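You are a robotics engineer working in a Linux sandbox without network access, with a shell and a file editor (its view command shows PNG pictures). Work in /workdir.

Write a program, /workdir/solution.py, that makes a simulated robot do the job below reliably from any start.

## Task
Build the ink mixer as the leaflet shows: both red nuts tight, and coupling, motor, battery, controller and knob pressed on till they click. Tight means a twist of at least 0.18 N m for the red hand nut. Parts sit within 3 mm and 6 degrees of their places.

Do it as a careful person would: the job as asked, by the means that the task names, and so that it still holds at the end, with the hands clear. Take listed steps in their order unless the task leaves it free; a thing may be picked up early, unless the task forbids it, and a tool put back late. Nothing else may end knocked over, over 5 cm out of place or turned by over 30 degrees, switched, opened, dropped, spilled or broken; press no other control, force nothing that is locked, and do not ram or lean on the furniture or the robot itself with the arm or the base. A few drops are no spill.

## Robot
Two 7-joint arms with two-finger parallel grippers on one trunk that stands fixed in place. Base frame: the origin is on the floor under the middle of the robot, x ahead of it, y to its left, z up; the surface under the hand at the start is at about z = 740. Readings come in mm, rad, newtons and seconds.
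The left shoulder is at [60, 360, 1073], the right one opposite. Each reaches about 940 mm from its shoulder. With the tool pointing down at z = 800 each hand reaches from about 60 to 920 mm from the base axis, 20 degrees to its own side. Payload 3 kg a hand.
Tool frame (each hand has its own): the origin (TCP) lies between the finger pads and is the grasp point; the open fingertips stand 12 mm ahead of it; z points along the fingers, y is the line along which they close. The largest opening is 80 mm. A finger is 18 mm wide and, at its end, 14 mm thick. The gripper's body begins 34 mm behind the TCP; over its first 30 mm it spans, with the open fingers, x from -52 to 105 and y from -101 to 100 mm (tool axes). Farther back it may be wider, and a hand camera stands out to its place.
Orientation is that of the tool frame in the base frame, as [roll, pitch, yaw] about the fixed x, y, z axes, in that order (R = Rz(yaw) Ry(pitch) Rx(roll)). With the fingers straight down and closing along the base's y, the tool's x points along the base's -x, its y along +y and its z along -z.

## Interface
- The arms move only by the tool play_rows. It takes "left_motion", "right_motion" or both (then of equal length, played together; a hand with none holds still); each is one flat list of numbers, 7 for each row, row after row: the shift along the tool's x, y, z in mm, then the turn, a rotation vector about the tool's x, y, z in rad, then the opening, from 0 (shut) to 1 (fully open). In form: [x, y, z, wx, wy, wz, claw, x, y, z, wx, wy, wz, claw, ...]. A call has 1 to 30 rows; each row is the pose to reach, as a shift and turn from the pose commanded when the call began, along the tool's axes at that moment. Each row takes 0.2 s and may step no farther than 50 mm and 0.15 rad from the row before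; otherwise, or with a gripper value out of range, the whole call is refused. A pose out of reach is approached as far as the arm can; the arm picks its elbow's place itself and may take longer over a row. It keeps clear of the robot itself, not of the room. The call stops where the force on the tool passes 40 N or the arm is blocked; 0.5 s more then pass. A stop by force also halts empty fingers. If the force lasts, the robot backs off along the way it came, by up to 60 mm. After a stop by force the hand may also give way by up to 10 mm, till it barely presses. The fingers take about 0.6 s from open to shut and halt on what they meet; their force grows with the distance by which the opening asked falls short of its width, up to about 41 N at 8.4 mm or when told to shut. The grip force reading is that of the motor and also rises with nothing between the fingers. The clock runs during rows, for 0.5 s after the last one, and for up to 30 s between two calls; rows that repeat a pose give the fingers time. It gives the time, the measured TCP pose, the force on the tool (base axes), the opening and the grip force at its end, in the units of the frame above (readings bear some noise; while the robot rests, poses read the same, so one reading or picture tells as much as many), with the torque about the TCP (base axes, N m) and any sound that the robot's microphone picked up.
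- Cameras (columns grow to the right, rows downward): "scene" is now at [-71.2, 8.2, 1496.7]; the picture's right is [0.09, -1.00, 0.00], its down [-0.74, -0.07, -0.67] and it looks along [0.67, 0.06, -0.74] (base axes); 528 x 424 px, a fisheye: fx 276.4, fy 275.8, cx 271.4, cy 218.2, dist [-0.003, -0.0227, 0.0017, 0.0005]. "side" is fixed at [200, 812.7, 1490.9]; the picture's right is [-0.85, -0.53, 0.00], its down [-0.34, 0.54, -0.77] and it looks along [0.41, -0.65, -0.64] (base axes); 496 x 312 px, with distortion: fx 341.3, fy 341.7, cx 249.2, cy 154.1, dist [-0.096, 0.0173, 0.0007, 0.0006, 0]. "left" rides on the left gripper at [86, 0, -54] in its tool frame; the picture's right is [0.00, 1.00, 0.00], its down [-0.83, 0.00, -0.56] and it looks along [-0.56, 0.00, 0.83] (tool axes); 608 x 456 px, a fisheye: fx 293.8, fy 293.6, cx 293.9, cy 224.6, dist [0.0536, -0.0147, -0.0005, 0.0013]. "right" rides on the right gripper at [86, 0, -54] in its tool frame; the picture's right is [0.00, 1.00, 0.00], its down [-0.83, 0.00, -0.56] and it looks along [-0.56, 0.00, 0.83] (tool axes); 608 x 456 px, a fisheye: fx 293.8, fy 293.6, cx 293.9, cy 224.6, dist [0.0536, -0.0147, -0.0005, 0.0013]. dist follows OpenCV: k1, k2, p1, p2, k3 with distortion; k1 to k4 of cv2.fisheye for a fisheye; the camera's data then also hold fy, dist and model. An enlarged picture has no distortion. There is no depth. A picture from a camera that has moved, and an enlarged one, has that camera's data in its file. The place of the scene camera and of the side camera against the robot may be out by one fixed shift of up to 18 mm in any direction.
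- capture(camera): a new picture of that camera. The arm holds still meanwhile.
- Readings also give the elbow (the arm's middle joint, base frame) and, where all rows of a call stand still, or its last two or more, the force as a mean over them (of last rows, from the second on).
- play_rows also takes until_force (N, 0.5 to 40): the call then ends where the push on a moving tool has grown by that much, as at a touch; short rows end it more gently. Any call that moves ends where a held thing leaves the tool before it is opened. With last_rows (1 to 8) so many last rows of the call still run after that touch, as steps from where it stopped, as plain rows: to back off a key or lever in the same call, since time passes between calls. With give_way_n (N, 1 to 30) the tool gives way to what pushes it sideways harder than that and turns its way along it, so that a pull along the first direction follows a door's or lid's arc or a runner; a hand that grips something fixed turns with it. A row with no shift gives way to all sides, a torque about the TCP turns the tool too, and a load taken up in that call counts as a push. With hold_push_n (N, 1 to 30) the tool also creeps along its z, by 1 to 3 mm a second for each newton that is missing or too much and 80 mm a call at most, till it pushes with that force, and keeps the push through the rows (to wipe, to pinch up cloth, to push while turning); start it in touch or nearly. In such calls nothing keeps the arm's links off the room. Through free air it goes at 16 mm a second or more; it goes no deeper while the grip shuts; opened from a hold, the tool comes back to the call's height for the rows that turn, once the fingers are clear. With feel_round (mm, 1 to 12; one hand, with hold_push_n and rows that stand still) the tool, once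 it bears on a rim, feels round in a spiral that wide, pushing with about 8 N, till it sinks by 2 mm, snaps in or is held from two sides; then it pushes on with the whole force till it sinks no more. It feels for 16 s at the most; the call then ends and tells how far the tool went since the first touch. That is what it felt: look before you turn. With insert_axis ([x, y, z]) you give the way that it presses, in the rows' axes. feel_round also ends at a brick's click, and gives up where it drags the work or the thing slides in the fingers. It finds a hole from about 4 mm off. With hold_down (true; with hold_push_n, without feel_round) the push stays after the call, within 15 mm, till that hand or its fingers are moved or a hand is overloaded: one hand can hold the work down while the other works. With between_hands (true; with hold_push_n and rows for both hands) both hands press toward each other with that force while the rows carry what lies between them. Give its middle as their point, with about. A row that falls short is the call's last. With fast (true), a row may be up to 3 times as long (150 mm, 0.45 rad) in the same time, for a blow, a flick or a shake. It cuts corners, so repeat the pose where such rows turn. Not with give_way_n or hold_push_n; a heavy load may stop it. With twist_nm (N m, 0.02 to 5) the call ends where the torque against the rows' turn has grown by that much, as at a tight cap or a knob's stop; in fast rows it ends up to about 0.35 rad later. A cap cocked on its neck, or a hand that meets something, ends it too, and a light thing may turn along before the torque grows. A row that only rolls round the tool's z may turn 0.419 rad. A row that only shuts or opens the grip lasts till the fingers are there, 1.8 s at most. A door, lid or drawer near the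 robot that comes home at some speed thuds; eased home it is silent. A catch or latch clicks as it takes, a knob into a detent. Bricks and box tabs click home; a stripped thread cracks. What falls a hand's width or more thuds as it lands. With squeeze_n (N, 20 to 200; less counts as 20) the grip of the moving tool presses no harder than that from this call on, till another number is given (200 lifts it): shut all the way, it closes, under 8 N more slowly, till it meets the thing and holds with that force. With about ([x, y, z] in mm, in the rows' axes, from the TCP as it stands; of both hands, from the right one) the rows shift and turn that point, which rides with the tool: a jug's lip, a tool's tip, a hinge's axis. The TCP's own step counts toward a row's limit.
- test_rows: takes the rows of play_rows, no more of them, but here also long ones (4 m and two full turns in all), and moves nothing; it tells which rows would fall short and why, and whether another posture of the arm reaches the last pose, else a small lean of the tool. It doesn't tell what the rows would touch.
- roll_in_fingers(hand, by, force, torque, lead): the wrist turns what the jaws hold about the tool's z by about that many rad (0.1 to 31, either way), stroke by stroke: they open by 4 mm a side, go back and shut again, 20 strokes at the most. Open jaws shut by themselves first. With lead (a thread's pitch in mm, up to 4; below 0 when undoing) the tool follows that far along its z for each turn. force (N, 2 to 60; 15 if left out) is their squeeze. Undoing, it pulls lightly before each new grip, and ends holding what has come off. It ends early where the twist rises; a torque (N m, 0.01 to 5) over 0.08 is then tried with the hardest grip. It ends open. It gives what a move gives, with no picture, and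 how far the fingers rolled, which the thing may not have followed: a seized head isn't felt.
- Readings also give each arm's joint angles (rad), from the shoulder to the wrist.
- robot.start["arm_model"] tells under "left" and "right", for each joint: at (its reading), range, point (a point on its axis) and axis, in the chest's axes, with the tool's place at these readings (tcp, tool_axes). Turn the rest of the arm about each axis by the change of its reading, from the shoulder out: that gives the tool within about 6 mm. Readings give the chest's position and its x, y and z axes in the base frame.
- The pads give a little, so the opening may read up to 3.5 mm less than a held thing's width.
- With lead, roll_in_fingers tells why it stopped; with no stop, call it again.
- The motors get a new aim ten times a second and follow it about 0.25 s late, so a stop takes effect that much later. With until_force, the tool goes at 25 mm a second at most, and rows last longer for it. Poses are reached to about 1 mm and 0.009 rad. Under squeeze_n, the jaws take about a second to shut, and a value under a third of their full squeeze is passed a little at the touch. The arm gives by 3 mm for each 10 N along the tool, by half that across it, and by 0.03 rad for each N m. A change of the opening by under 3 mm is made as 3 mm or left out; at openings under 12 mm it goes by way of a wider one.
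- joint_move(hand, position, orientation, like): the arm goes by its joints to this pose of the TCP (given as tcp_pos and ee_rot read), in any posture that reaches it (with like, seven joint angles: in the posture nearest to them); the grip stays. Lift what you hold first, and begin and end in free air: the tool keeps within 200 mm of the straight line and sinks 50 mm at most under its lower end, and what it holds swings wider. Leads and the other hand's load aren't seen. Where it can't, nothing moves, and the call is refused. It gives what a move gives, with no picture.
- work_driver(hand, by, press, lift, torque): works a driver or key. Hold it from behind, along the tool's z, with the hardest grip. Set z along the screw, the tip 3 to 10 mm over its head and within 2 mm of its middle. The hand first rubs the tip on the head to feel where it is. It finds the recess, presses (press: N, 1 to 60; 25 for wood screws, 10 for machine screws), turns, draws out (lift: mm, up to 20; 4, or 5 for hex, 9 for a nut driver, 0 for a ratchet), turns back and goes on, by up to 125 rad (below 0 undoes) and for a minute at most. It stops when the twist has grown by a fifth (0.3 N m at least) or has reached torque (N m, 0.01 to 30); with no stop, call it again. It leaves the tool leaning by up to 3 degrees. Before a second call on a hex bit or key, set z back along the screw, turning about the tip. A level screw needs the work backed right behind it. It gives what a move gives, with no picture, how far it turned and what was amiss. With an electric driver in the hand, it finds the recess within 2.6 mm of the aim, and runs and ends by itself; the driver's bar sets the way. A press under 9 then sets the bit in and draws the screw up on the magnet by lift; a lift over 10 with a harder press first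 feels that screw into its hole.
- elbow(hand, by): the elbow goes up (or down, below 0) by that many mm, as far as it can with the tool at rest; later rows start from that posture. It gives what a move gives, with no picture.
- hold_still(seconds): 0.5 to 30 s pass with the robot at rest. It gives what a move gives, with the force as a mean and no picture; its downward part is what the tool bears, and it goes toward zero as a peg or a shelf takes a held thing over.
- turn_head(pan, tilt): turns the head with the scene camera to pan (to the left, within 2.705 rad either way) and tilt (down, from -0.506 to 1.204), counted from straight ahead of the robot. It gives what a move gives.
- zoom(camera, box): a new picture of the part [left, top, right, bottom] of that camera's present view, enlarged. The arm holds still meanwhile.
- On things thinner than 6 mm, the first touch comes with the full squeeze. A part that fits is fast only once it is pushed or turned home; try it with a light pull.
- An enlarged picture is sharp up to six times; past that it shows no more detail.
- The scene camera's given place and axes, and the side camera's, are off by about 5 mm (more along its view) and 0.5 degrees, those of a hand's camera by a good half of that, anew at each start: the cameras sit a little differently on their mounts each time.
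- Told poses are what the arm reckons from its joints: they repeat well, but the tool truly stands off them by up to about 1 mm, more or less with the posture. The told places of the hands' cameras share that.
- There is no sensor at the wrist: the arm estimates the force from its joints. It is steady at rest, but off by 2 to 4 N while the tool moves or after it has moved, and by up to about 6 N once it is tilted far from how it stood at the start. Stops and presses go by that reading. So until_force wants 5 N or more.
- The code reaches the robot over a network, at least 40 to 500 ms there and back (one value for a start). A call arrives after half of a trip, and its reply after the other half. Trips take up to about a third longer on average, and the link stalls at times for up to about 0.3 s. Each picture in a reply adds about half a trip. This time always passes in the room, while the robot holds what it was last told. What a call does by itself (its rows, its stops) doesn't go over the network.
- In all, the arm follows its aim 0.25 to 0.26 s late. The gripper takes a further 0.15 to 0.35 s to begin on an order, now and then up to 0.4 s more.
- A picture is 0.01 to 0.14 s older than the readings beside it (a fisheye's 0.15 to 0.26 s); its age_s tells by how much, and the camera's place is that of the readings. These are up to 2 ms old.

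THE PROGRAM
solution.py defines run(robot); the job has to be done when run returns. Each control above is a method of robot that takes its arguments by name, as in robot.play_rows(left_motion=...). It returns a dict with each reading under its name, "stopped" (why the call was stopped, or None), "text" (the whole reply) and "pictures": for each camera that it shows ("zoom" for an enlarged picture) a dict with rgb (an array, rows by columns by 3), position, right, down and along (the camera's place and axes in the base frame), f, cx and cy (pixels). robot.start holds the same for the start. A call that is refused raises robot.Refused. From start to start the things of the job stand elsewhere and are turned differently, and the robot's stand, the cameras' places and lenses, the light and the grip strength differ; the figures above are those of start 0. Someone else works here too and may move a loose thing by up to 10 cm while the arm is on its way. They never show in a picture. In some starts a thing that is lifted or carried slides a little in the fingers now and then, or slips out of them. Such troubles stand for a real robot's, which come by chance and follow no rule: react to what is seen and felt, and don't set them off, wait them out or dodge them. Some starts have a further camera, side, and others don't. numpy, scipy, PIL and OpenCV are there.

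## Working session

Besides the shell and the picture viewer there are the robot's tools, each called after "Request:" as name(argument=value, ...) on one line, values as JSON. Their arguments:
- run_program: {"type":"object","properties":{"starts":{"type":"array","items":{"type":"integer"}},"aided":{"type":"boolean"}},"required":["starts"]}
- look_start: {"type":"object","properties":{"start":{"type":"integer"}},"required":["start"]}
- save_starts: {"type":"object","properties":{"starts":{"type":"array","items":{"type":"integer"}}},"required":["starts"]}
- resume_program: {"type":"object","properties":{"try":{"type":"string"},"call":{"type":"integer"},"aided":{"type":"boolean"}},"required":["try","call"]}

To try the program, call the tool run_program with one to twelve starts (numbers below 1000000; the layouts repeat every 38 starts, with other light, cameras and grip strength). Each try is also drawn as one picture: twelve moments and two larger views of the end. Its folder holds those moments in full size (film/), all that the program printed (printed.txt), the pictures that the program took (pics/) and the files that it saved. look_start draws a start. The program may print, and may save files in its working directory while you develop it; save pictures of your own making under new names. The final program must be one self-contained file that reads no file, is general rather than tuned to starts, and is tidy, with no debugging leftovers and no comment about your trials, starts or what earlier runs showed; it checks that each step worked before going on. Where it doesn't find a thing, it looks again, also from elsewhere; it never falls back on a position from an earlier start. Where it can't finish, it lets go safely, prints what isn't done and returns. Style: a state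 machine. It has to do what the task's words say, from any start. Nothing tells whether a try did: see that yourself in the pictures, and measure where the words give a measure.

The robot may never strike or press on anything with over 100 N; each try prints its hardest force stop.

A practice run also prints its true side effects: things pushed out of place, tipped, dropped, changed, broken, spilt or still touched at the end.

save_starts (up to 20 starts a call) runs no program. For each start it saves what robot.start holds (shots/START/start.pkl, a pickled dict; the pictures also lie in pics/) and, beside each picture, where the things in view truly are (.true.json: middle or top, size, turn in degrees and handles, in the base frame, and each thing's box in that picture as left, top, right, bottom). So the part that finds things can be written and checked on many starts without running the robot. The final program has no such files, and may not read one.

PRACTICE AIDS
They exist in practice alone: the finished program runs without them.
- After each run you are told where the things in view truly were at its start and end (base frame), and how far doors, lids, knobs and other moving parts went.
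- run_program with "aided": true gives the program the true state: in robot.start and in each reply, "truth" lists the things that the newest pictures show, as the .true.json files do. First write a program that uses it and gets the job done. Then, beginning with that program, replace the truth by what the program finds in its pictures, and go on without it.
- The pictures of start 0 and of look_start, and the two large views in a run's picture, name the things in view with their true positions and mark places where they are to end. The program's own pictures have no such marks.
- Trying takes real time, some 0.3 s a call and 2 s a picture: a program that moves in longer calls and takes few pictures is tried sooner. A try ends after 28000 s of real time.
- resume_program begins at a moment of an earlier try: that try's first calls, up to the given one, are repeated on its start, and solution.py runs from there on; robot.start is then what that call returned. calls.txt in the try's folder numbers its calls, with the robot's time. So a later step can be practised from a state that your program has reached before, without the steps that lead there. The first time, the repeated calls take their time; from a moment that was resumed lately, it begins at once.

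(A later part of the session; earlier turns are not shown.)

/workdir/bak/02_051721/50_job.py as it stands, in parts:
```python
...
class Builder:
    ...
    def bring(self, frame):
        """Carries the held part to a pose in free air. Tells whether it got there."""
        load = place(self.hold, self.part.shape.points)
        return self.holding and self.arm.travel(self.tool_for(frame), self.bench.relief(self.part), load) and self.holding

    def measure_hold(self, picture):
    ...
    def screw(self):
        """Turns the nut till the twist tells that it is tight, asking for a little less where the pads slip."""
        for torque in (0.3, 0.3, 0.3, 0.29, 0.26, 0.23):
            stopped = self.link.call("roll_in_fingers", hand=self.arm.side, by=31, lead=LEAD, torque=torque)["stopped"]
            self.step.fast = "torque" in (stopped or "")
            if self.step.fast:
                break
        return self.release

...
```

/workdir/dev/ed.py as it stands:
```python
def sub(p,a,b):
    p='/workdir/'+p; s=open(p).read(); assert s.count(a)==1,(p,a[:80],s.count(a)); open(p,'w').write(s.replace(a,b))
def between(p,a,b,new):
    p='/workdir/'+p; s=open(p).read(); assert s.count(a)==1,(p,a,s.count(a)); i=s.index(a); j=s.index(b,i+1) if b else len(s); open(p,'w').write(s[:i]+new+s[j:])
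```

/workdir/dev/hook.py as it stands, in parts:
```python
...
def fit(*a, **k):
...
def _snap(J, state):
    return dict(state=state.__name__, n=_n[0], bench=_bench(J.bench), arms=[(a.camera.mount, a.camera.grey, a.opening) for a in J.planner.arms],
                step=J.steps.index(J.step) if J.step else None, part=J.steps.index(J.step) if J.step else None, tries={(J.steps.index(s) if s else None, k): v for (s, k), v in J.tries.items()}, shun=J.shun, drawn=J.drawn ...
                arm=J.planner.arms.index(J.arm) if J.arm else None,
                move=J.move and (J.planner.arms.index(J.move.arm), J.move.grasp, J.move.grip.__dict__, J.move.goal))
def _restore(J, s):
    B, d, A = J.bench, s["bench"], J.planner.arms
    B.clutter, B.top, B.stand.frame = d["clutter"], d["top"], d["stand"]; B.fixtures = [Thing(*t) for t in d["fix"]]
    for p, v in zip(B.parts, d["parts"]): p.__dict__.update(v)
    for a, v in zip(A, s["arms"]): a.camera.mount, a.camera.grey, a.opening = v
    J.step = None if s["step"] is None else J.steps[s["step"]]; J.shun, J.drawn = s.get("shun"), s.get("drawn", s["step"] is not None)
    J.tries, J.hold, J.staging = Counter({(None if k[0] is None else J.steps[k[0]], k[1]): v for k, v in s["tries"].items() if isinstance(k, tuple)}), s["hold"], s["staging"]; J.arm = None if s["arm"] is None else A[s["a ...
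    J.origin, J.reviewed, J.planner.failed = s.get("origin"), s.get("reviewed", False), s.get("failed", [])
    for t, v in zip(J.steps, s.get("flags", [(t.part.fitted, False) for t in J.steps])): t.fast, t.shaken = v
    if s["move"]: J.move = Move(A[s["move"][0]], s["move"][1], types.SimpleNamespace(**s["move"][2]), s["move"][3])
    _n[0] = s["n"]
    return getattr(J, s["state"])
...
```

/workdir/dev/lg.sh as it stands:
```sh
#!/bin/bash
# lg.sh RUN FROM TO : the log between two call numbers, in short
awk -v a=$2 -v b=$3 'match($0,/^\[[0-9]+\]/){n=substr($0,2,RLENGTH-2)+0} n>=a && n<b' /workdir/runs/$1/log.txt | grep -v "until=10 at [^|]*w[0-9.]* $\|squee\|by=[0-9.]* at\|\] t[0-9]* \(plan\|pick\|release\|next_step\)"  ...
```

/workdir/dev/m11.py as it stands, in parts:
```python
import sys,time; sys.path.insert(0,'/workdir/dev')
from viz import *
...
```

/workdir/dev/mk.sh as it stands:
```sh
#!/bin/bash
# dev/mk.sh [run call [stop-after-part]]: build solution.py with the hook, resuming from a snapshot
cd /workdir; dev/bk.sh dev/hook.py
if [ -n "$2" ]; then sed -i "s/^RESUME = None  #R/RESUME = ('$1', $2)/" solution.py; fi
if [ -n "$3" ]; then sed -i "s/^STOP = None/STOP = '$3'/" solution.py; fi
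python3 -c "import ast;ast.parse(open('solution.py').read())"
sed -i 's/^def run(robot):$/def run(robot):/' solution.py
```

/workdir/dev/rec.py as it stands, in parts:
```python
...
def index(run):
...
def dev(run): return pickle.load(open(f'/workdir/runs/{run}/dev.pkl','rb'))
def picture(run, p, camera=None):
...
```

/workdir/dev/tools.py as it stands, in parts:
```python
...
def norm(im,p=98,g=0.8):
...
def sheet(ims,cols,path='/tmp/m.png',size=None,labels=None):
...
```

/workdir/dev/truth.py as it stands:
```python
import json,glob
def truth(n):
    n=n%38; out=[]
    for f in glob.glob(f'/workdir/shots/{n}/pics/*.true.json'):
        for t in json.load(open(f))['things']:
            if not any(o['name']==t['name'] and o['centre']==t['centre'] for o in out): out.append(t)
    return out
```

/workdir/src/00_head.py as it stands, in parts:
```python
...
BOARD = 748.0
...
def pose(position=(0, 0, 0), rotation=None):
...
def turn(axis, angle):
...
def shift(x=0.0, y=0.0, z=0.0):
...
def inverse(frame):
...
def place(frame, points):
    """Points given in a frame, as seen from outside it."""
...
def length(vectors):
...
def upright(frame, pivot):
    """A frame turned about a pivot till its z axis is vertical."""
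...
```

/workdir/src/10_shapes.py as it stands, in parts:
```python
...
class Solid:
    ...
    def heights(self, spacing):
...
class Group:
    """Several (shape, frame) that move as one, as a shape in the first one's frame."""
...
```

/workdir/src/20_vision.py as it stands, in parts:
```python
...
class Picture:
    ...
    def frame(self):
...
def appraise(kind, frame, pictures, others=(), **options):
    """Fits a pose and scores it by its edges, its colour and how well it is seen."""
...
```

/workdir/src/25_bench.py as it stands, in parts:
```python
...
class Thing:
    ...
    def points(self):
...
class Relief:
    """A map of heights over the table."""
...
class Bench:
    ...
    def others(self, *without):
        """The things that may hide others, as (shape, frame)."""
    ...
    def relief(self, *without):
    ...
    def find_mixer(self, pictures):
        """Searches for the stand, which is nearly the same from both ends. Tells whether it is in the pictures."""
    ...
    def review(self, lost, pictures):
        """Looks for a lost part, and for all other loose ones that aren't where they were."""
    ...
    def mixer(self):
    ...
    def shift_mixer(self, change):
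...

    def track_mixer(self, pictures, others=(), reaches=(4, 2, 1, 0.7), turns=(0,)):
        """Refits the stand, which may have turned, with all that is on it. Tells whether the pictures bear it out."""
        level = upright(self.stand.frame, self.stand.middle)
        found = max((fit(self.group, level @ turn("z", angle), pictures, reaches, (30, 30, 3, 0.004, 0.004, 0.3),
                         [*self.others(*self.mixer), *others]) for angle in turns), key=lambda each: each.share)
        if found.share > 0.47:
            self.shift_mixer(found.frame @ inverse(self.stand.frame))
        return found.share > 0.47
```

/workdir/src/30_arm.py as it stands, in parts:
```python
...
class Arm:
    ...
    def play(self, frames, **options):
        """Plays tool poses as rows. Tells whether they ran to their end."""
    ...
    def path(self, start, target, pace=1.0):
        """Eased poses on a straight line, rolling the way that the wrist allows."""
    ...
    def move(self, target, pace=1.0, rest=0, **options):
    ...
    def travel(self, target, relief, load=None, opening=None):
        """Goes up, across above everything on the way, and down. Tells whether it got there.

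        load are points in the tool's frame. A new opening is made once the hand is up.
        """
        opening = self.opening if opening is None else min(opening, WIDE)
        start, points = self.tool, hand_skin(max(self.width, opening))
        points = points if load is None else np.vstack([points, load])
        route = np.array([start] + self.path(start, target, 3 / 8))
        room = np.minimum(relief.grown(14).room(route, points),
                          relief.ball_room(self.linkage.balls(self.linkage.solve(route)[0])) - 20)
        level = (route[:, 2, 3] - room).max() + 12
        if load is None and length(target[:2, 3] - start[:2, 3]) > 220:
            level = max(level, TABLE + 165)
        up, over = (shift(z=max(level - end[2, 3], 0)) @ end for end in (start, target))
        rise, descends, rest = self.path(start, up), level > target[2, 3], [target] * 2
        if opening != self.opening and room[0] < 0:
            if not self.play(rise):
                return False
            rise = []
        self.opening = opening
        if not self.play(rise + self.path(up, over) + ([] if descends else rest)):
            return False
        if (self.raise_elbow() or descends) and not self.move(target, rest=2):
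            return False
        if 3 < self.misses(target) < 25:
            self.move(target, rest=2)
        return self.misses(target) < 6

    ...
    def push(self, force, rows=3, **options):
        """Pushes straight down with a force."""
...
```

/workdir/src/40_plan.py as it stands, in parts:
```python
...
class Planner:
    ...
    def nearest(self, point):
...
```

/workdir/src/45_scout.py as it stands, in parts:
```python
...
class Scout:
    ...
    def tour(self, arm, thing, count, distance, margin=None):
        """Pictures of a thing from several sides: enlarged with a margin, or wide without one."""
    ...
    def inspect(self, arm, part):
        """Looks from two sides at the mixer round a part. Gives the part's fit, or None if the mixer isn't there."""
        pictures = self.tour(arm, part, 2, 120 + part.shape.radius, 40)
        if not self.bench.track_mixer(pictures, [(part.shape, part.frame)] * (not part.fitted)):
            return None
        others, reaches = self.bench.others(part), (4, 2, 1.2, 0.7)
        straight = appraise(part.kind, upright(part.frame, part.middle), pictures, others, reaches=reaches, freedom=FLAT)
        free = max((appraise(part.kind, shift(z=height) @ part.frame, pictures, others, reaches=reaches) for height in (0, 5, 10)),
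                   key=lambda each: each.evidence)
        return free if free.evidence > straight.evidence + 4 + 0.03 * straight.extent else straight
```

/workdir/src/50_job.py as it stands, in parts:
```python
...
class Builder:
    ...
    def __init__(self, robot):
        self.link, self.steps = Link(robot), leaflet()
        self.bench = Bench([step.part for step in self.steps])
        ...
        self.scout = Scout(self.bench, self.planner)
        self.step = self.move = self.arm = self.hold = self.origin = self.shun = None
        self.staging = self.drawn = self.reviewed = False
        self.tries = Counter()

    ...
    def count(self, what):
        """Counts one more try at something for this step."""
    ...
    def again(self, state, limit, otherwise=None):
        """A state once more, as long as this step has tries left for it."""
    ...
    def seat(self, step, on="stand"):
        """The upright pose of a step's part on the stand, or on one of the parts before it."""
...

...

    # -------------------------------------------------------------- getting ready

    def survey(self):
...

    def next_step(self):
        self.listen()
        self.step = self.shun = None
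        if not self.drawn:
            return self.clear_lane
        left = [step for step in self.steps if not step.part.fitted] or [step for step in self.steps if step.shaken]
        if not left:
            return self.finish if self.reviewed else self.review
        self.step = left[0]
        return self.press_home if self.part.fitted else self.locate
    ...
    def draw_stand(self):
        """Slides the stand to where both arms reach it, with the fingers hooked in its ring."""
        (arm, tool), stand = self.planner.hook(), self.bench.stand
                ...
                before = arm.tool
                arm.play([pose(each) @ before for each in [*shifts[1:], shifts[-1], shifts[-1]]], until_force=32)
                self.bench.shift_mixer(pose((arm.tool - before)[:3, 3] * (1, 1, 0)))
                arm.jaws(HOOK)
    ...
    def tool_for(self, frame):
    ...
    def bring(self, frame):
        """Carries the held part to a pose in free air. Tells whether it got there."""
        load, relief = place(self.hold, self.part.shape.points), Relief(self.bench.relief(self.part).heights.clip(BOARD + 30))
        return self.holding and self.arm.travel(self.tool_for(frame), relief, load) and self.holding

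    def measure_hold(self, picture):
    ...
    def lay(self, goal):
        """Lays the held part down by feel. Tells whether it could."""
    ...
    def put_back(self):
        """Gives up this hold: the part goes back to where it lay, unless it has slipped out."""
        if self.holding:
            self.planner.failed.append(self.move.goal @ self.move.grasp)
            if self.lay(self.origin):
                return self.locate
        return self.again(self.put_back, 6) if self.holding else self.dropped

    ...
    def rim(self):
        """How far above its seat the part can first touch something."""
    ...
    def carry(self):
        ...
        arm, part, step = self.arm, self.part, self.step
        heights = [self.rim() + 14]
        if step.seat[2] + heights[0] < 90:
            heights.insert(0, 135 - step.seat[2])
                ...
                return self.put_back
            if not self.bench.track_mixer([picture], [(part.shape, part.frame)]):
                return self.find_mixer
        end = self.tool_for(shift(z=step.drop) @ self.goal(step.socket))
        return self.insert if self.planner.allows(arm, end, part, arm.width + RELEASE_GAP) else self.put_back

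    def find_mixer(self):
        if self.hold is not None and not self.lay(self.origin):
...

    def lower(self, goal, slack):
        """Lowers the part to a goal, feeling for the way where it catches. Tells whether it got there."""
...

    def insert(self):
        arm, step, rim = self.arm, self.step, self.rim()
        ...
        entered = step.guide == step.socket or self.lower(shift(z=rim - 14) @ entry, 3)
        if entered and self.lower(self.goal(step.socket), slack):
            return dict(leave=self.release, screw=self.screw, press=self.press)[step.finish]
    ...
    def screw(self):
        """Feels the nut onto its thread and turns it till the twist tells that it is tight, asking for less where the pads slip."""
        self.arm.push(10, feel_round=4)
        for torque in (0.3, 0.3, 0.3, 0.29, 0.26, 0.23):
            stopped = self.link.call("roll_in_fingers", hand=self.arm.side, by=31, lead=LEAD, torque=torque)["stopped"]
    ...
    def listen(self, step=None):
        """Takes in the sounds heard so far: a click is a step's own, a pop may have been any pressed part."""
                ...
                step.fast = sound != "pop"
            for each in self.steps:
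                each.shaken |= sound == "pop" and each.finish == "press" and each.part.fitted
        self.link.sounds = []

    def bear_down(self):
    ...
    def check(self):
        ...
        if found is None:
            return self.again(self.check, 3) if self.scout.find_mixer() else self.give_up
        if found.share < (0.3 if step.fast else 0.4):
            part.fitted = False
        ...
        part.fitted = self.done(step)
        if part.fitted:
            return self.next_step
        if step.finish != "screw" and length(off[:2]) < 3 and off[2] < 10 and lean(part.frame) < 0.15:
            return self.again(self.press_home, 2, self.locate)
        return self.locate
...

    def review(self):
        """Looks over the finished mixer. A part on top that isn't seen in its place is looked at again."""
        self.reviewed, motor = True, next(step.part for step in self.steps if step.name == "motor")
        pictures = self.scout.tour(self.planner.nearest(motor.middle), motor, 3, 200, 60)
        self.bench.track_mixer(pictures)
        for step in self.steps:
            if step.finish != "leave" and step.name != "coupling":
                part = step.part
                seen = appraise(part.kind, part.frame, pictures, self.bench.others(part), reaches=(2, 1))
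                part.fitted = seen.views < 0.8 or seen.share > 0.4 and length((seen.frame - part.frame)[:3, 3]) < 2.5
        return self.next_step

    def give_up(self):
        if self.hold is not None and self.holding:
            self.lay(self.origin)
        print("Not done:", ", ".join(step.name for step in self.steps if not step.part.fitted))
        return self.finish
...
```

```bash
cd /workdir && for r in 117 123 124 133 134 135; do echo == $r; awk '/draw_stand/{p=1} /tune_cameras/{p=0} p' runs/028_start$r/log.txt | grep -v "until=10 at [^|]*w[0-9.]* $" | cut -c1-170 | sed 's/^ *//'; done; dev/lg.sh 028_start117 248 310 200
```

```text
== 117
[28] t62 draw_stand 
track_mixer [33] True sh0.80 d[0.8, 0.0, 0.6] rot[1.0, 1.0, 1.0]
#38 l until=32 at [548.2, 230.0, 769.6] F[-3.0, 1.0, 2.0] w26.2 row 10 (left hand): TOUCH
track_mixer [41] True sh0.81 d[0.1, 1.2, -0.2] rot[-0.0, -0.0, -38.0]
== 123
[50] t146 draw_stand 
track_mixer [53] True sh0.81 d[0.5, -0.0, 0.4] rot[-0.0, 2.0, 0.0]
#58 l until=32 at [662.6, 85.9, 774.6] F[-2.0, -0.0, 5.0] w28.8 row 13 (left hand): TOUCH
track_mixer [61] True sh0.78 d[-3.9, -3.1, -0.2] rot[-0.0, -0.0, -132.0]
[61] t174 draw_stand 
track_mixer [63] True sh0.82 d[-0.6, -0.8, -0.3] rot[1.0, -4.0, -0.0]
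#68 l until=32 at [625.1, 78.2, 770.1] F[10.0, 10.0, 3.0] w26.5 
track_mixer [71] True sh0.82 d[0.9, 0.8, 0.0] rot[-1.0, -1.0, 83.0]
== 124
[27] t59 draw_stand 
track_mixer [32] True sh0.79 d[0.1, 1.0, 0.9] rot[1.0, -1.0, 1.0]
#37 l until=32 at [680.3, 132.1, 769.5] F[-11.0, -2.0, 0.0] w24.9 row 6 (left hand): TOUCH
track_mixer [40] True sh0.81 d[1.5, -0.8, -0.1] rot[1.0, -0.0, -3.0]
[40] t116 draw_stand 
track_mixer [42] True sh0.81 d[0.7, -0.6, 0.2] rot[-1.0, 2.0, -1.0]
#47 l until=32 at [571.0, 108.7, 773.5] F[-3.0, -1.0, -1.0] w28.8 row 14 (left hand): TOUCH
track_mixer [50] False sh0.16 d[0.0, 0.0, 0.0] rot[0.0, 0.0, 0.0]
tune [52, 54, 57, 59] True sh0.50 d[55.0, 11.3, -1.1]
[59] t163 draw_stand 
track_mixer [61] True sh0.84 d[-0.1, 0.2, 0.8] rot[1.0, -1.0, 1.0]
#66 l until=32 at [574.0, 109.7, 769.9] F[-8.0, -4.0, 1.0] w24.6 row 7 (left hand): TOUCH
track_mixer [69] True sh0.84 d[1.3, 0.8, -0.1] rot[1.0, 1.0, -0.0]
== 133
[48] t131 draw_stand 
track_mixer [52] True sh0.79 d[0.5, 1.0, 0.3] rot[1.0, 1.0, 2.0]
#57 l until=32 at [652.0, 75.9, 769.0] F[-7.0, 5.0, 2.0] w26.9 row 8 (left hand): TOUCH
track_mixer [60] True sh0.76 d[-0.0, -0.1, -0.0] rot[-1.0, 1.0, -22.0]
[60] t151 draw_stand 
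track_mixer [62] True sh0.78 d[-0.5, -1.5, 0.3] rot[1.0, -3.0, 1.0]
#67 l until=32 at [626.6, 76.8, 769.9] F[-8.0, 3.0, 4.0] w25.8 row 4 (left hand): TOUCH
track_mixer [70] True sh0.76 d[1.1, 0.1, -0.1] rot[0.0, 0.0, 60.0]
[70] t167 draw_stand 
track_mixer [73] True sh0.74 d[-0.9, 1.3, 0.0] rot[0.0, 2.0, -0.0]
#78 l until=32 at [602.2, 73.7, 769.2] F[11.0, 10.0, 0.0] w24.8 
track_mixer [81] True sh0.68 d[0.9, 0.4, -0.2] rot[-0.0, 1.0, 15.0]
== 134
[27] t64 draw_stand 
track_mixer [31] True sh0.85 d[-0.4, -0.7, 0.4] rot[3.0, -0.0, -1.0]
#36 l until=32 at [525.5, 136.0, 768.8] F[9.0, 13.0, -2.0] w25.2 
track_mixer [39] True sh0.86 d[2.5, 0.5, -0.5] rot[-0.0, -0.0, -47.0]
== 135
[27] t62 draw_stand 
track_mixer [31] True sh0.82 d[0.8, 0.5, -0.5] rot[2.0, -1.0, 1.0]
#36 l until=32 at [594.1, 118.6, 768.0] F[-12.0, 2.0, 6.0] w25.5 row 5 (left hand): TOUCH
track_mixer [39] True sh0.81 d[0.9, -0.1, 0.1] rot[1.0, -0.0, 3.0]
[39] t117 draw_stand 
track_mixer [41] True sh0.85 d[-0.5, -1.2, 0.7] rot[-2.0, 1.0, -0.0]
#46 l until=32 at [560.3, 113.3, 769.3] F[13.0, 9.0, 1.0] w25.6 
track_mixer [49] True sh0.84 d[0.5, 0.2, -0.0] rot[0.0, -0.0, -25.0]
[248] t616 locate bridge
recognise [253, 260] [754.8, -49.4, 748.9] L0.1 sh0.77 ev1431 sc0.57 rival [754.8, -29.4, 749.0] L0.1 sh0.59 ev739 sc0.42
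SEAT right w32 z14 tilt -8->-8 lean 0->0 to [544.0, 222.0]
[270] t671 carry bridge
#271 r  at [618.9, 80.1, 901.8] F[-2.0, 1.0, -3.0] w31.8 right hand out of reach, approached as far as the arm can: row 12 (row 12: joint 1 at its end (1 is at the shoulder); short by 16.0 mm and 0.01
#273 r  at [617.9, 80.9, 902.2] F[-2.0, 1.0, -3.0] w31.8 right hand out of reach, approached as far as the arm can: row 1 (row 1: joint 1 at its end (1 is at the shoulder); short by 17.0 mm and 0.017 
TRAVEL SHORT right miss 158 to [529.0, 189.0, 902.0] tilt 8 joints [2.86, -1.51, -1.58, 1.54, -1.5, 1.43, -0.04]
[273] t676 put_back bridge
measure_hold [277] True sh0.78 d[0.2, -0.2, -0.6] rot[-8.0, -1.0, 4.0]
#278 r until=8 at [754.8, -86.1, 766.3] F[-0.0, 1.0, -2.0] w31.8 
#279 r until=5 at [755.0, -85.8, 762.0] F[-1.0, 0.0, -3.0] w31.8 row 5: TOUCH
[281] t688 locate bridge
recognise [287, 289] [754.8, -49.3, 748.8] L0.0 sh0.76 ev1377 sc0.56 rival [754.7, -29.3, 748.9] L0.1 sh0.59 ev708 sc0.42
SEAT left w62 z14 tilt -8->-8 lean 0->0 to [544.0, 222.0]
[298] t732 carry bridge
measure_hold [300] True sh0.67 d[-0.2, 0.1, 1.3] rot[-0.0, 34.0, -1.0]
track_mixer [300] True sh0.53 d[0.2, -1.9, -1.5] rot[-3.0, 2.0, 4.0]
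[300] t736 insert bridge
#302 l until=7 at [521.4, 242.4, 864.2] F[1.0, 0.0, -2.0] w61.8 row 3: TOUCH
#303 l hold_=10 feel_=4 at [520.5, 243.3, 855.2] F[0.0, -0.0, 1.0] w61.8 went: [-0.7, 0.8, -8.5] | row 3: SANK
#304 l until=7 at [520.7, 243.8, 856.2] F[0.0, -1.0, 1.0] w61.8 
[306] t748 check bridge
track_mixer [308, 310] True sh0.59 d[-0.4, 1.6, 1.3] rot[-0.0, -3.0, -1.0]
seat error [0.3, -0.4, -0.4] [543.7, 221.7, 842.3] L0.2 sh0.71 ev1145 sc0.52 
```

```bash
cd /workdir && python3 dev/sum.py 023 024 025 | sed 's/ beak@.*//'; grep -h "passed its limit" runs/02[3-6]*/log.txt | cut -c1-200; cat runs/027_start122/log.txt | cut -c1-150 | head -40
```

```text
023_start39 t1582 moto@27 S nut@48 SEARCH@54 S DRAW_STAND@79 FORCE DRAW_STAND@90 FORCE
023_start40 t1723 DRAW_STAND@27
023_start52 t2633 DRAW_STAND@27 FORCE trackFalse DRAW_STAND@66
023_start64 t1693 nut@27 S slid5/8 DRAW_STAND@50
024_start42 t1642 nut@27 S DRAW_STAND@48
024_start51 t1637 DRAW_STAND@27
024_start55 t1476 DRAW_STAND@27
024_start60 t2145 DRAW_STAND@27 FORCE
024_start63 t1757 DRAW_STAND@27 FORCE DRAW_STAND@39
024_start75 t1521 DRAW_STAND@27 FORCE
025_start81 t0  
025_start83 t1679 DRAW_STAND@27 FORCE DRAW_STAND@39
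025_start84 t0  
025_start87 t0  
025_start88 t0  
025_start91 t2089 DRAW_STAND@27 FORCE DRAW_STAND@39
025_start92 t0  
025_start94 t0  
     #87 l  at [628.4, 148.4, 774.1] F[0.0, -2.0, 2.0] w28.7 row 12 (left hand): the force on the tool passed its limit at 40 N (the readings are from after the stop)
     #96 l  at [627.8, 147.8, 768.1] F[-2.0, 1.0, 1.0] w25.5 row 1 (left hand): the force on the tool passed its limit at 40 N (the readings are from after the stop)
     #36 l  at [604.8, 82.0, 768.0] F[-2.0, -2.0, -1.0] w26.6 row 13 (left hand): the force on the tool passed its limit at 40 N (the readings are from after the stop)
     #375 l  at [581.0, 359.0, 805.7] F[-4.0, 7.0, 8.0] w58.1 row 1 (left hand): the force on the tool passed its limit at 43 N (the readings are from after the stop)
     #142 l squee=200 at [563.1, 555.6, 822.6] F[0.0, 3.0, 1.0] w12.0 row 1 (left hand): the force on the tool passed its limit at 40 N (the readings are from after the stop)
     #391 l  at [600.9, 270.9, 805.7] F[2.0, 4.0, 3.0] w57.8 row 1 (left hand): the force on the tool passed its limit at 40 N (the readings are from after the stop)
     #36 l  at [557.3, 115.6, 782.0] F[6.0, -4.0, 2.0] w24.4 row 28 (left hand): the force on the tool passed its limit at 42 N (the readings are from after the stop)
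     #36 l  at [679.4, 144.5, 771.7] F[-4.0, -4.0, 0.0] w26.0 row 13 (left hand): the force on the tool passed its limit at 40 N (the readings are from after the stop)
     #36 l  at [636.4, 27.6, 770.8] F[-2.0, -1.0, -1.0] w25.8 row 10 (left hand): the force on the tool passed its limit at 40 N (the readings are from after the stop)
     #347 r  at [419.9, 10.8, 801.5] F[2.0, 1.0, 1.0] w57.8 row 1 (right hand): the force on the tool passed its limit at 40 N (the readings are from after the stop)
     #36 l  at [593.1, 57.2, 766.8] F[-5.0, 0.0, 1.0] w25.0 row 11 (left hand): the force on the tool passed its limit at 48 N (the readings are from after the stop)
     #36 l  at [620.1, 155.0, 775.4] F[0.0, 0.0, -1.0] w29.4 row 13 (left hand): the force on the tool passed its limit at 40 N (the readings are from after the stop)
     #55 l  at [682.6, 154.3, 767.4] F[-2.0, -2.0, -1.0] w25.5 row 9 (left hand): the force on the tool passed its limit at 40 N (the readings are from after the stop)
     #65 l  at [642.9, 118.2, 767.6] F[-2.0, 2.0, 0.0] w26.0 row 7 (left hand): the force on the tool passed its limit at 66 N (the readings are from after the stop)
     #75 l  at [632.2, 109.1, 767.7] F[-1.0, -2.0, -1.0] w25.4 row 4 (left hand): the force on the tool passed its limit at 40 N (the readings are from after the stop)
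     #36 l  at [651.5, 15.0, 768.2] F[-2.0, 1.0, -1.0] w23.8 row 9 (left hand): the force on the tool passed its limit at 40 N (the readings are from after the stop)
[47] t138 next_step nut
[47] t138 clear_lane 
[47] t138 draw_stand 
     track_mixer [50] True sh0.81 d[-0.6, -0.8, -0.9] rot[-4.0, -2.0, 4.0]
     #52 l until=10 at [745.8, 212.7, 767.0] F[1.0, -0.0, 2.0] w13.7 
  start [746.3, 212.4, 767.2] [3.2, -1.0, 1.0] 26.6 0.2 x [0.57, 0.82, 0.09] z [0.05, 0.07, -1.0]
  lag [3.9, 6.5, 0.5] F [11.7, 10.6, -0.4] M [0.03, 0.26, -0.27] 26.7 None
  lag [3.7, 7.8, 0.3] F [12.4, 12.5, -1.4] M [0.06, 0.29, -0.26] 26.6 None
  lag [4.2, 8.3, 0.2] F [8.8, 15.9, 4.9] M [0.18, 0.29, -0.22] 26.6 None
  lag [4.1, 8.2, 0.5] F [8.6, 13.6, 2.4] M [-0.04, -0.08, 0.04] 26.6 None
  lag [4.2, 9.2, 0.3] F [9.6, 17.8, 1.4] M [0.26, 0.17, -0.21] 26.5 None
  lag [4.0, 8.9, 0.3] F [10.5, 14.3, 0.2] M [0.31, 0.26, 0.01] 26.5 None
  lag [4.4, 9.3, 0.2] F [12.0, 14.0, -1.6] M [0.09, -0.1, -0.16] 26.4 None
  lag [4.8, 9.3, 0.7] F [8.3, 13.6, -0.3] M [0.0, 0.16, -0.3] 26.3 None
  lag [4.6, 9.3, 0.3] F [9.7, 15.0, 0.9] M [0.19, 0.16, 0.14] 26.2 None
  lag [4.6, 9.7, 0.2] F [9.1, 16.4, 4.6] M [0.12, 0.05, 0.04] 26.2 None
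  lag [4.7, 9.5, 0.5] F [9.1, 17.4, 2.7] M [0.24, -0.16, 0.04] 26.3 None
  lag [5.1, 9.5, 0.1] F [8.6, 14.5, 1.2] M [0.03, 0.27, -0.33] 26.4 None
  lag [4.8, 9.6, 0.1] F [8.0, 17.4, 6.6] M [0.16, 0.27, 0.03] 26.5 None
  lag [5.3, 9.6, 0.0] F [12.0, 15.6, 2.9] M [0.23, 0.27, -0.08] 26.5 None
  lag [5.2, 9.3, 0.2] F [9.3, 18.5, 4.8] M [0.04, -0.02, -0.02] 26.7 None
  lag [5.1, 9.1, 0.0] F [13.1, 15.0, -5.1] M [-0.07, 0.15, -0.26] 26.7 None
  lag [4.7, 8.6, 0.0] F [10.1, 17.1, 1.8] M [-0.04, 0.13, -0.18] 26.8 None
  lag [4.7, 8.6, 0.0] F [10.1, 17.1, 1.8] M [-0.02, 0.13, -0.17] 26.8 None
     track_mixer [75] True sh0.83 d[-0.4, -0.3, -0.2] rot[0.0, 1.0, 23.0]
[75] t181 <lambda> 
```

```bash
cd /workdir && grep -B9 -A6 "#375 l  at \[581" runs/02[3-6]*/log.txt | cut -c1-200 | sed 's/^runs.//'; grep -B7 -A4 "#391 l  at \[600.9" runs/02[3-6]*/log.txt | cut -c1-200| sed 's/^runs.//'; grep -B7 -A4 "#347 r  at \[419.9" runs/02[3-6]*/log.txt | cut -c1-200| sed 's/^runs.//';  grep -B7 -A4 "#142 l squee=200 at \[563" runs/02[3-6]*/log.txt | cut -c1-200| sed 's/^runs.//'
```

```text
024_start51/log.txt-[361] t1206 pick motor
024_start51/log.txt-     #365 l until=10 at [607.2, 297.2, 789.9] F[-1.0, -2.0, 0.0] w65.8 
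024_start51/log.txt-     #366 l until=10 at [607.0, 297.9, 778.7] F[-1.0, -2.0, 0.0] w65.8 
024_start51/log.txt-     #367 l squee=200 at [606.9, 298.0, 778.7] F[-1.0, -2.0, 0.0] w47.2 
024_start51/log.txt-[368] t1221 set_down motor
024_start51/log.txt-     #370 l hand=left by=25.006658699339596 at [580.3, 354.8, 825.3] F[-3.0, 1.0, -9.0] w47.2 
024_start51/log.txt-     measure_hold [372] True sh0.81 d[0.0, -0.3, 0.8] rot[0.0, -6.0, -0.0]
024_start51/log.txt-     #373 l until=8 at [579.4, 354.6, 805.9] F[-2.0, 2.0, -7.0] w47.2 
024_start51/log.txt-     #374 l until=5 at [580.1, 355.4, 801.4] F[-2.0, 2.0, -6.0] w47.2 row 6 (left hand): TOUCH
024_start51/log.txt:     #375 l  at [581.0, 359.0, 805.7] F[-4.0, 7.0, 8.0] w58.1 row 1 (left hand): the force on the tool passed its limit at 43 N (the readings are from after the stop)
024_start51/log.txt-[376] t1234 next_step motor
024_start51/log.txt-[376] t1234 locate motor
024_start51/log.txt-     recognise [379, 381] [580.0, 361.6, 749.3] L0.1 sh0.74 ev500 sc0.48 rival [580.0, 361.9, 828.7] L179.8 sh0.40 ev-4 sc0.25
024_start51/log.txt-[381] t1245 plan motor
024_start51/log.txt-     SEAT left w48 z53 tilt -0->0 lean 0->0 to [541.0, 126.0]
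024_start51/log.txt-[381] t1245 pick motor
024_start55/log.txt-     #382 l until=10 at [510.2, 231.4, 778.2] F[-0.0, 2.0, 0.0] w65.8 
024_start55/log.txt-     #383 l until=10 at [510.0, 231.3, 766.2] F[-0.0, 3.0, 2.0] w65.8 
024_start55/log.txt-     #384 l squee=200 at [510.0, 231.1, 766.3] F[0.0, 3.0, 2.0] w47.7 
024_start55/log.txt-[385] t1182 set_down motor
024_start55/log.txt-     measure_hold [388] True sh0.81 d[-0.1, -0.1, -0.5] rot[-3.0, -20.0, 4.0]
024_start55/log.txt-     #389 l until=8 at [600.1, 269.7, 809.6] F[1.0, 3.0, 0.0] w47.7 
024_start55/log.txt-     #390 l until=5 at [600.9, 270.4, 805.2] F[1.0, 4.0, -1.0] w47.7 row 6 (left hand): TOUCH
024_start55/log.txt:     #391 l  at [600.9, 270.9, 805.7] F[2.0, 4.0, 3.0] w57.8 row 1 (left hand): the force on the tool passed its limit at 40 N (the readings are from after the stop)
024_start55/log.txt-[392] t1195 next_step motor
024_start55/log.txt-[392] t1195 locate motor
024_start55/log.txt-     recognise [394, 396] [601.0, 273.7, 748.0] L0.2 sh0.75 ev521 sc0.49 rival [600.9, 274.2, 827.5] L179.7 sh0.42 ev26 sc0.26
024_start55/log.txt-[396] t1204 plan motor
024_start75/log.txt-     #338 r until=10 at [453.2, 145.7, 765.1] F[1.0, 2.0, -0.0] w66.0 
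024_start75/log.txt-     #339 r squee=200 at [453.9, 145.8, 764.6] F[2.0, 2.0, -2.0] w47.6 
024_start75/log.txt-[340] t1137 set_down motor
024_start75/log.txt-     #342 r hand=right by=130.67206672519887 at [418.6, 10.5, 826.2] F[3.0, 1.0, -2.0] w47.6 
024_start75/log.txt-     measure_hold [344] True sh0.83 d[-0.5, -0.0, 0.1] rot[-3.0, 1.0, 4.0]
024_start75/log.txt-     #345 r until=8 at [419.6, 11.3, 805.7] F[4.0, 1.0, -2.0] w47.6 
024_start75/log.txt-     #346 r until=5 at [419.9, 10.7, 801.5] F[3.0, 2.0, -2.0] w47.6 row 6 (right hand): TOUCH
024_start75/log.txt:     #347 r  at [419.9, 10.8, 801.5] F[2.0, 1.0, 1.0] w57.8 row 1 (right hand): the force on the tool passed its limit at 40 N (the readings are from after the stop)
024_start75/log.txt-[348] t1151 next_step motor
024_start75/log.txt-[348] t1151 locate motor
024_start75/log.txt-     recognise [352, 354] [422.7, 5.8, 740.9] L0.0 sh0.76 ev517 sc0.54 rival [422.6, 5.4, 820.6] L179.6 sh0.41 ev18 sc0.29
024_start75/log.txt-[354] t1170 plan motor
024_start55/log.txt-[133] t326 locate paddle
024_start55/log.txt-     recognise [135, 137] [563.7, 556.1, 740.0] L0.1 sh0.77 ev269 sc0.50 rival [563.6, 556.1, 739.9] L0.2 sh0.43 ev22 sc0.28
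024_start55/log.txt-[137] t338 plan paddle
024_start55/log.txt-     SEAT left w12 z83 tilt -0->0 lean 0->0 to [596.0, 56.0]
024_start55/log.txt-[137] t338 pick paddle
024_start55/log.txt-     #140 l until=10 at [564.0, 556.0, 835.1] F[1.0, 3.0, -1.0] w30.4 
024_start55/log.txt-     #141 l until=10 at [563.2, 555.6, 822.5] F[2.0, 1.0, 0.0] w30.4 
024_start55/log.txt:     #142 l squee=200 at [563.1, 555.6, 822.6] F[0.0, 3.0, 1.0] w12.0 row 1 (left hand): the force on the tool passed its limit at 40 N (the readings are from after the stop)
024_start55/log.txt-[143] t348 carry paddle
024_start55/log.txt-     measure_hold [145] True sh0.73 d[1.4, 0.0, 2.1] rot[1.0, -9.0, -0.0]
024_start55/log.txt-     track_mixer [145] True sh0.79 d[0.2, -0.2, 0.3] rot[-1.0, -0.0, -2.0]
024_start55/log.txt-[145] t353 insert paddle
```

```bash
cd /workdir && cat > /tmp/ed2.py <<'EOF'
import sys; sys.path.insert(0,'/workdir/dev')
from ed import *
J='src/50_job.py'
sub(J,'''        load, relief = place(self.hold, self.part.shape.points), Relief(self.bench.relief(self.part).heights.clip(BOARD + 30))
        return self.holding and self.arm.travel(self.tool_for(frame), relief, load) and self.holding
''','''        load = place(self.hold, self.part.shape.points)
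        return self.holding and self.arm.travel(self.tool_for(frame), self.bench.relief(self.part), load) and self.holding
''')
sub('src/30_arm.py','''        load are points in the tool's frame. A new opening is made once the hand is up.
''','''        load are points in the tool's frame; they get room to slide. A new opening is made once the hand is up.
''')
sub('src/30_arm.py','''.max() + 12
''','''.max() + (12 if load is None else 32)
''')
sub(J,'heights = [self.rim() + 14]','heights = [self.rim() + 20]')
sub(J,'if step.seat[2] + heights[0] < 90:','if step.seat[2] + heights[0] < 96:')
sub(J,'''                arm.play([pose(each) @ before for each in [*shifts[1:], shifts[-1], shifts[-1]]], until_force=32)
''','''                for stride in np.diff(shifts, axis=0):
                    if not arm.move(pose(stride) @ arm.tool, pace=0.13):
                        break
''')
sub(J,'''"""Slides the stand to where both arms reach it, with the fingers hooked in its ring."""''','''"""Slides the stand in short strides to where both arms reach it, with the fingers hooked in its ring."""''')
between(J,'    def lower(self, goal, slack):','    def insert(self):','''    def lower(self, goal, slack, feels=0):
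        """Lowers the part to a goal, feeling for the way where it catches, and at least so often. Tells whether it got there."""
        arm = self.arm
        for felt in range(3):
            arm.move(self.tool_for(shift(z=-1) @ goal), until_force=7)
            if felt >= feels and (arm.tool @ self.hold - goal)[2, 3] < slack:
                return True
            if felt == 2 or not self.holding:
                return False
            arm.push(10, feel_round=4)
            goal = shift(*(arm.tool @ self.hold - goal)[:2, 3]) @ goal

''')
sub(J,'self.lower(self.goal(step.socket), slack):','self.lower(self.goal(step.socket), slack, step.finish == "screw"):')
sub(J,'''        """Feels the nut onto its thread and turns it till the twist tells that it is tight, asking for less where the pads slip."""
        self.arm.push(10, feel_round=4)
''','''        """Turns the nut till the twist tells that it is tight, asking for a little less where the pads slip."""
''')
sub(J,'''        self.staging = self.drawn = self.reviewed = False
''','''        self.staging = self.drawn = self.doubtful = False
''')
sub(J,'''    # -------------------------------------------------------------- getting ready
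''','''    def on_top(self, step):
        """Whether a step's part is in its place with no later one right over it."""
        later = self.steps[self.steps.index(step) + 1:]
        return step.part.fitted and not any(each.part.fitted and (each.seat == step.seat)[:2].all() for each in later)

    # -------------------------------------------------------------- getting ready
''')
sub(J,'''        left = [step for step in self.steps if not step.part.fitted] or [step for step in self.steps if step.shaken]
        if not left:
            return self.finish if self.reviewed else self.review
''','''        if self.doubtful:
            return self.review
        left = [step for step in self.steps if not step.part.fitted] or [step for step in self.steps if step.shaken and self.on_top(step)]
        if not left:
            return self.finish
''')
sub(J,'''            if not self.bench.track_mixer([picture], [(part.shape, part.frame)]):
                return self.find_mixer
''','''            self.listen()
            self.doubtful |= not self.bench.track_mixer([picture], [(part.shape, part.frame)])
            if self.doubtful:
                return self.put_back
''')
between(J,'    def find_mixer(self):','    def lower(','')
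sub(J,'''        if self.holding:
            self.planner.failed.append(self.move.goal @ self.move.grasp)
            if self.lay(self.origin):
                return self.locate
''','''        if self.holding:
            self.planner.failed += [self.move.goal @ self.move.grasp] * (not self.doubtful)
            if self.lay(self.origin):
                return self.next_step
''')
sub(J,'''            for each in self.steps:
                each.shaken |= sound == "pop" and each.finish == "press" and each.part.fitted
''','''            for each in self.steps:
                if sound == "pop" and each.finish == "press" and each.part.fitted:
                    each.shaken = self.doubtful = True
''')
sub(J,'''            return self.again(self.check, 3) if self.scout.find_mixer() else self.give_up
''','''            return self.review
''')
sub(J,'''        if part.fitted:
            return self.next_step
        if step.finish != "screw"''','''        if part.fitted:
            self.doubtful |= all(each.fitted for each in self.bench.parts)
            return self.next_step
        if step.finish != "screw"''')
between(J,'    def review(self):','    def give_up(self):','''    def review(self):
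        """Looks over the mixer. A part on top that isn't seen in its place is looked at again."""
        bench, tops = self.bench, [step.part for step in self.steps if self.on_top(step)]
        if self.count("review") > 12:
            return self.give_up
        peak = max(bench.mixer, key=lambda thing: thing.points[:, 2].max())
        pictures = self.scout.tour(self.planner.nearest(peak.middle), peak, 3, 200, 60)
        if not (bench.track_mixer(pictures) or bench.track_mixer(pictures, doubted=tops)):
            return self.review if self.scout.find_mixer() else self.give_up
        for part in tops:
            seen = appraise(part.kind, part.frame, pictures, bench.others(part), reaches=(2, 1))
            part.fitted = seen.views < 0.8 or seen.share > 0.4 and length((seen.frame - part.frame)[:3, 3]) < 2.5
        self.doubtful = False
        return self.next_step

''')
between('src/25_bench.py','    def track_mixer(',None,'''    def track_mixer(self, pictures, others=(), reaches=(4, 2, 1, 0.7), turns=(0,), doubted=()):
        """Refits the stand, which may have turned, with all on it that isn't doubted. Tells whether the pictures bear it out."""
        level, members = upright(self.stand.frame, self.stand.middle), [thing for thing in self.mixer if thing not in doubted]
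        group = Group([(thing.shape, thing.frame) for thing in members])
        found = max((fit(group, level @ turn("z", angle), pictures, reaches, (30, 30, 3, 0.004, 0.004, 0.3),
                         [*self.others(*members), *others]) for angle in turns), key=lambda each: each.share)
        if found.share > 0.47:
            self.shift_mixer(found.frame @ inverse(self.stand.frame))
        return found.share > 0.47
''')
sub('src/45_scout.py','''        pictures = self.tour(arm, part, 2, 120 + part.shape.radius, 40)
        if not self.bench.track_mixer(pictures, [(part.shape, part.frame)] * (not part.fitted)):
            return None
''','''        pictures, on_stand = self.tour(arm, part, 2, 120 + part.shape.radius, 40), inverse(self.bench.stand.frame) @ part.frame
        if not self.bench.track_mixer(pictures, doubted=[part]):
            return None
        part.frame = self.bench.stand.frame @ on_stand
''')
EOF
python3 /tmp/ed2.py && sed -i 's/reviewed=J.reviewed/doubtful=J.doubtful/; s/J.origin, J.reviewed, J.planner.failed = s.get("origin"), s.get("reviewed", False)/J.origin, J.doubtful, J.planner.failed = s.get("origin"), s.get("doubtful", False)/' dev/hook.py && grep -n "reviewed\|find_mixer" src/*.py dev/hook.py
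```

```text
src/25_bench.py:123:        if not self.find_mixer(pictures):
src/25_bench.py:130:    def find_mixer(self, pictures):
src/45_scout.py:65:    def find_mixer(self):
src/45_scout.py:66:        return self.bench.find_mixer(self.look_round(self.bench.stand)) or self.bench.find_mixer(self.survey())
src/50_job.py:118:        if not seen and not self.scout.find_mixer():
src/50_job.py:129:        return self.again(self.draw_stand, 4) if self.scout.find_mixer() else self.give_up
src/50_job.py:404:            return self.review if self.scout.find_mixer() else self.give_up
```

```bash
cd /workdir && cat > /tmp/ed3.py <<'EOF'
import sys; sys.path.insert(0,'/workdir/dev')
from ed import *
sub('src/25_bench.py','def track_mixer(self, pictures, others=(), reaches','def track_mixer(self, pictures, reaches')
sub('src/25_bench.py','''        found = max((fit(group, level @ turn("z", angle), pictures, reaches, (30, 30, 3, 0.004, 0.004, 0.3),
                         [*self.others(*members), *others]) for angle in turns), key=lambda each: each.share)''','''        found = max((fit(group, level @ turn("z", angle), pictures, reaches, (30, 30, 3, 0.004, 0.004, 0.3), self.others(*members))
                     for angle in turns), key=lambda each: each.share)''')
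sub('src/50_job.py','track_mixer([picture], [(part.shape, part.frame)])','track_mixer([picture])')
EOF
python3 /tmp/ed3.py && dev/mk.sh 028_start123 541; grep -n "^RESUME" solution.py
```

```text
2114:RESUME = ('028_start123', 541)
```

Request:
resume_program(try="028_start123", call=541)

```text
start 123: the program ran to its end; ended at 2408 s after 239 calls; force stops 0; side effects: none; picture: runs/029_start123/film.png
truly, at the start (base frame, mm): mixer stand middle [766.0, 74.0, 801.0], turned -79.0 degrees; mixing beaker middle [819.0, 490.0, 783.0], turned 38.0 degrees; stirring paddle middle [831.0, 396.0, 806.0], turned 151.0 degrees; splash lid middle [766.0, 271.0, 756.0], turned -135.0 degrees; spacer tube middle [698.0, 443.0, 792.0], turned -123.0 degrees; spacer tube middle [625.0, 332.0, 792.0], turned -177.0 degrees; mixer bridge middle [832.0, -240.0, 756.0], turned 173.0 degrees; shaft bush middle [756.0, 354.0, 756.0], turned 103.0 degrees; red hand nut middle [610.0, -27.0, 749.0], turned 29.0 degrees; red hand nut middle [559.0, -235.0, 757.0], turned 179.0 degrees; drive coupling middle [620.0, 513.0, 757.0], turned 43.0 degrees; mixer motor middle [510.0, 198.0, 764.0], turned 57.0 degrees; battery pack middle [665.0, -129.0, 763.0], turned -131.0 degrees; speed controller middle [755.0, -366.0, 763.0], turned -106.0 degrees; speed knob middle [516.0, -270.0, 749.0], turned 169.0 degrees; mixer parts board middle [730.0, 365.0, 752.0], turned -90.0 degrees
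truly, at the end (base frame, mm): mixer stand middle [624.0, 67.0, 801.0], turned -83.0 degrees; mixing beaker middle [624.0, 77.0, 789.0], turned 47.0 degrees; stirring paddle middle [624.0, 77.0, 817.0], turned 167.0 degrees; splash lid middle [624.0, 77.0, 826.0], turned -170.0 degrees; spacer tube middle [634.0, -8.0, 798.0], turned -132.0 degrees; spacer tube middle [615.0, 141.0, 798.0], turned 174.0 degrees; mixer bridge middle [625.0, 67.0, 850.0], turned -83.0 degrees; shaft bush middle [623.0, 77.0, 853.0], turned 137.0 degrees; red hand nut middle [634.0, -7.0, 861.0], turned 19.0 degrees; red hand nut middle [615.0, 141.0, 861.0], turned -166.0 degrees; drive coupling middle [621.0, 76.0, 872.0], turned 49.0 degrees; mixer motor middle [600.0, 76.0, 899.0], turned 106.0 degrees; battery pack middle [442.0, -93.0, 760.0], turned -150.0 degrees; speed controller middle [755.0, -366.0, 763.0], turned -106.0 degrees; speed knob middle [516.0, -270.0, 749.0], turned 169.0 degrees; yellow t-shirt middle [475.0, -633.0, 772.0], its own corners (two of the hem, then the upper outer ends) [[470.0, -554.0, 741.0], [479.0, -626.0, 741.0], [376.0, -682.0, 741.0], [551.0, -578.0, 741.0]], the middle of its top edge [452.0, -717.0, 745.0], 21% lying open
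Not done: motor, battery, controller, knob
```

```bash
cd /workdir && dev/lg.sh 029_start123 541 800 230 | head -90
```

```text
[541] t1760 locate battery
recognise [544, 546] [441.8, -91.8, 740.3] L0.2 sh0.86 ev316 sc0.49 rival [441.8, -92.2, 776.6] L178.9 sh0.71 ev150 sc0.37
SEAT left w50 z32 tilt 15->15 lean 0->0 to [679.0, 83.0]
[555] t1797 carry battery
measure_hold [558] True sh0.75 d[0.9, -0.2, -0.8] rot[-1.0, -13.0, -0.0]
track_mixer [558] False sh0.27 d[0.0, 0.0, 0.0] rot[0.0, -0.0, -0.0]
[558] t1804 put_back battery
measure_hold [561] True sh0.91 d[-0.2, -0.2, 0.4] rot[4.0, -1.0, -3.0]
#562 l until=8 at [442.0, -92.0, 776.5] F[2.0, 0.0, 0.0] w49.8 
#563 l until=5 at [442.5, -93.3, 772.3] F[1.0, 0.0, 1.0] w49.8 row 6: TOUCH
[565] t1818 review 
track_mixer [567, 569, 572] False sh0.46 d[0.0, 0.0, 0.0] rot[0.0, -0.0, -0.0]
track_mixer [567, 569, 572] True sh0.61 d[-0.5, -0.2, -0.2] rot[0.0, -3.0, 1.0]
[572] t1841 locate nut
TRAVEL SHORT left miss 27 to [629.0, 154.0, 924.0] tilt 9 joints [0.47, 0.3, -0.12, 2.07, -0.12, 0.65, 1.18]
recognise [575, 578] [614.7, 141.2, 852.5] L0.0 sh0.80 ev113 sc0.59 rival [614.6, 141.3, 876.6] L179.8 sh0.54 ev54 sc0.40
[578] t1857 locate motor
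TRAVEL SHORT left miss 29 to [623.0, 75.0, 982.0] tilt 9 joints [0.17, 0.38, 0.3, 1.87, 0.02, 0.93, -1.32]
recognise [580, 582] [619.9, 88.5, 755.9] L6.0 sh0.30 ev-4 sc0.00 rival [610.5, 89.3, 835.3] L175.2 sh0.19 ev-5 sc0.00
[582] t1870 search motor
review [585, 587, 590, 592] 
found mot(585,78 L4) bat(442,-92 L0) con(755,-367 L2) kno(516,-271 L2)
[592] t1903 locate motor
recognise [594, 596] [589.4, 96.4, 769.0] L84.5 sh0.60 ev23 sc0.00 rival [601.4, 13.0, 772.1] L95.7 sh0.64 ev19 sc0.00
[596] t1916 search motor
review [598, 600, 603, 605] 
found mot? bat(442,-92 L0) con(755,-367 L2) kno(516,-271 L2)
[605] t1948 locate motor
[605] t1948 search motor
review [607, 609, 611, 613, 615, 617, 620, 622, 624, 626, 628, 631] 
found mot? bat(442,-92 L0) con(755,-367 L2) kno(516,-271 L2)
[631] t2014 locate motor
[631] t2014 search motor
review [634, 636, 638, 640, 642, 644, 647, 649, 651, 653, 655, 660] 
found mot? bat(442,-92 L0) con(755,-367 L2) kno(516,-271 L2)
[660] t2088 locate motor
[660] t2088 search motor
review [664, 666, 668, 670, 672, 674, 678, 680, 682, 684, 686, 689] 
found mot(585,76 L2) bat(442,-92 L0) con(755,-367 L2) kno(516,-271 L2)
[689] t2161 locate motor
recognise [692, 694] [663.6, 80.9, 751.7] L83.3 sh0.83 ev12 sc0.00 rival [584.9, 71.5, 761.8] L98.6 sh0.74 ev10 sc0.00
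[694] t2183 search motor
review [697, 699, 701, 703, 705, 707, 711, 713, 715, 717, 719, 722] 
found mot? bat(442,-92 L0) con(755,-367 L2) kno(516,-271 L2)
[722] t2252 locate motor
[722] t2252 search motor
review [725, 727, 729, 731, 733, 735, 738, 740, 742, 744, 746, 749] 
found mot? bat(442,-92 L0) con(755,-367 L2) kno(516,-271 L2)
[749] t2323 locate motor
[749] t2323 search motor
review [752, 754, 756, 758, 760, 764, 767, 769, 771, 773, 775, 778] 
found mot? bat(442,-92 L0) con(755,-367 L2) kno(516,-271 L2)
[778] t2397 locate motor
[778] t2397 give_up motor
[778] t2397 finish motor
```

```bash
cd /workdir && cat > dev/r6.py <<'EOF'
from rec import *
run=sys.argv[1]; ims=[]
for r in dev(run)['recs']:
    if r['n'] in map(int,sys.argv[2:]):
        ims+=[cv2.resize(norm(picture(run,q).rgb,99.5,.75),(320,280)) for q in r['pics']]
sheet(ims,4)
EOF
grep -n "def sheet" -A8 dev/tools.py dev/viz.py | head -14; python3 dev/r6.py 029_start123 572 582 592
```

```text
dev/tools.py:5:def sheet(ims,cols,path='/tmp/m.png',size=None,labels=None):
dev/tools.py-6-    if size: ims=[cv2.resize(i,(size,int(size*i.shape[0]/i.shape[1])),interpolation=cv2.INTER_AREA) for i in ims]
dev/tools.py-7-    h=max(i.shape[0] for i in ims); w=max(i.shape[1] for i in ims)
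dev/tools.py-8-    W=Image.new('RGB',(w*cols,h*((len(ims)+cols-1)//cols))); d=ImageDraw.Draw(W)
dev/tools.py-9-    for k,i in enumerate(ims):
dev/tools.py-10-        W.paste(Image.fromarray(np.ascontiguousarray(i)),((k%cols)*w,(k//cols)*h))
dev/tools.py-11-        if labels: d.text(((k%cols)*w+3,(k//cols)*h+2),str(labels[k]),fill=(255,255,0),font_size=14)
dev/tools.py-12-    W.save(path)
dev/tools.py-13-def last(pat='*'): return sorted(glob.glob('/workdir/runs/'+pat))[-1]
```

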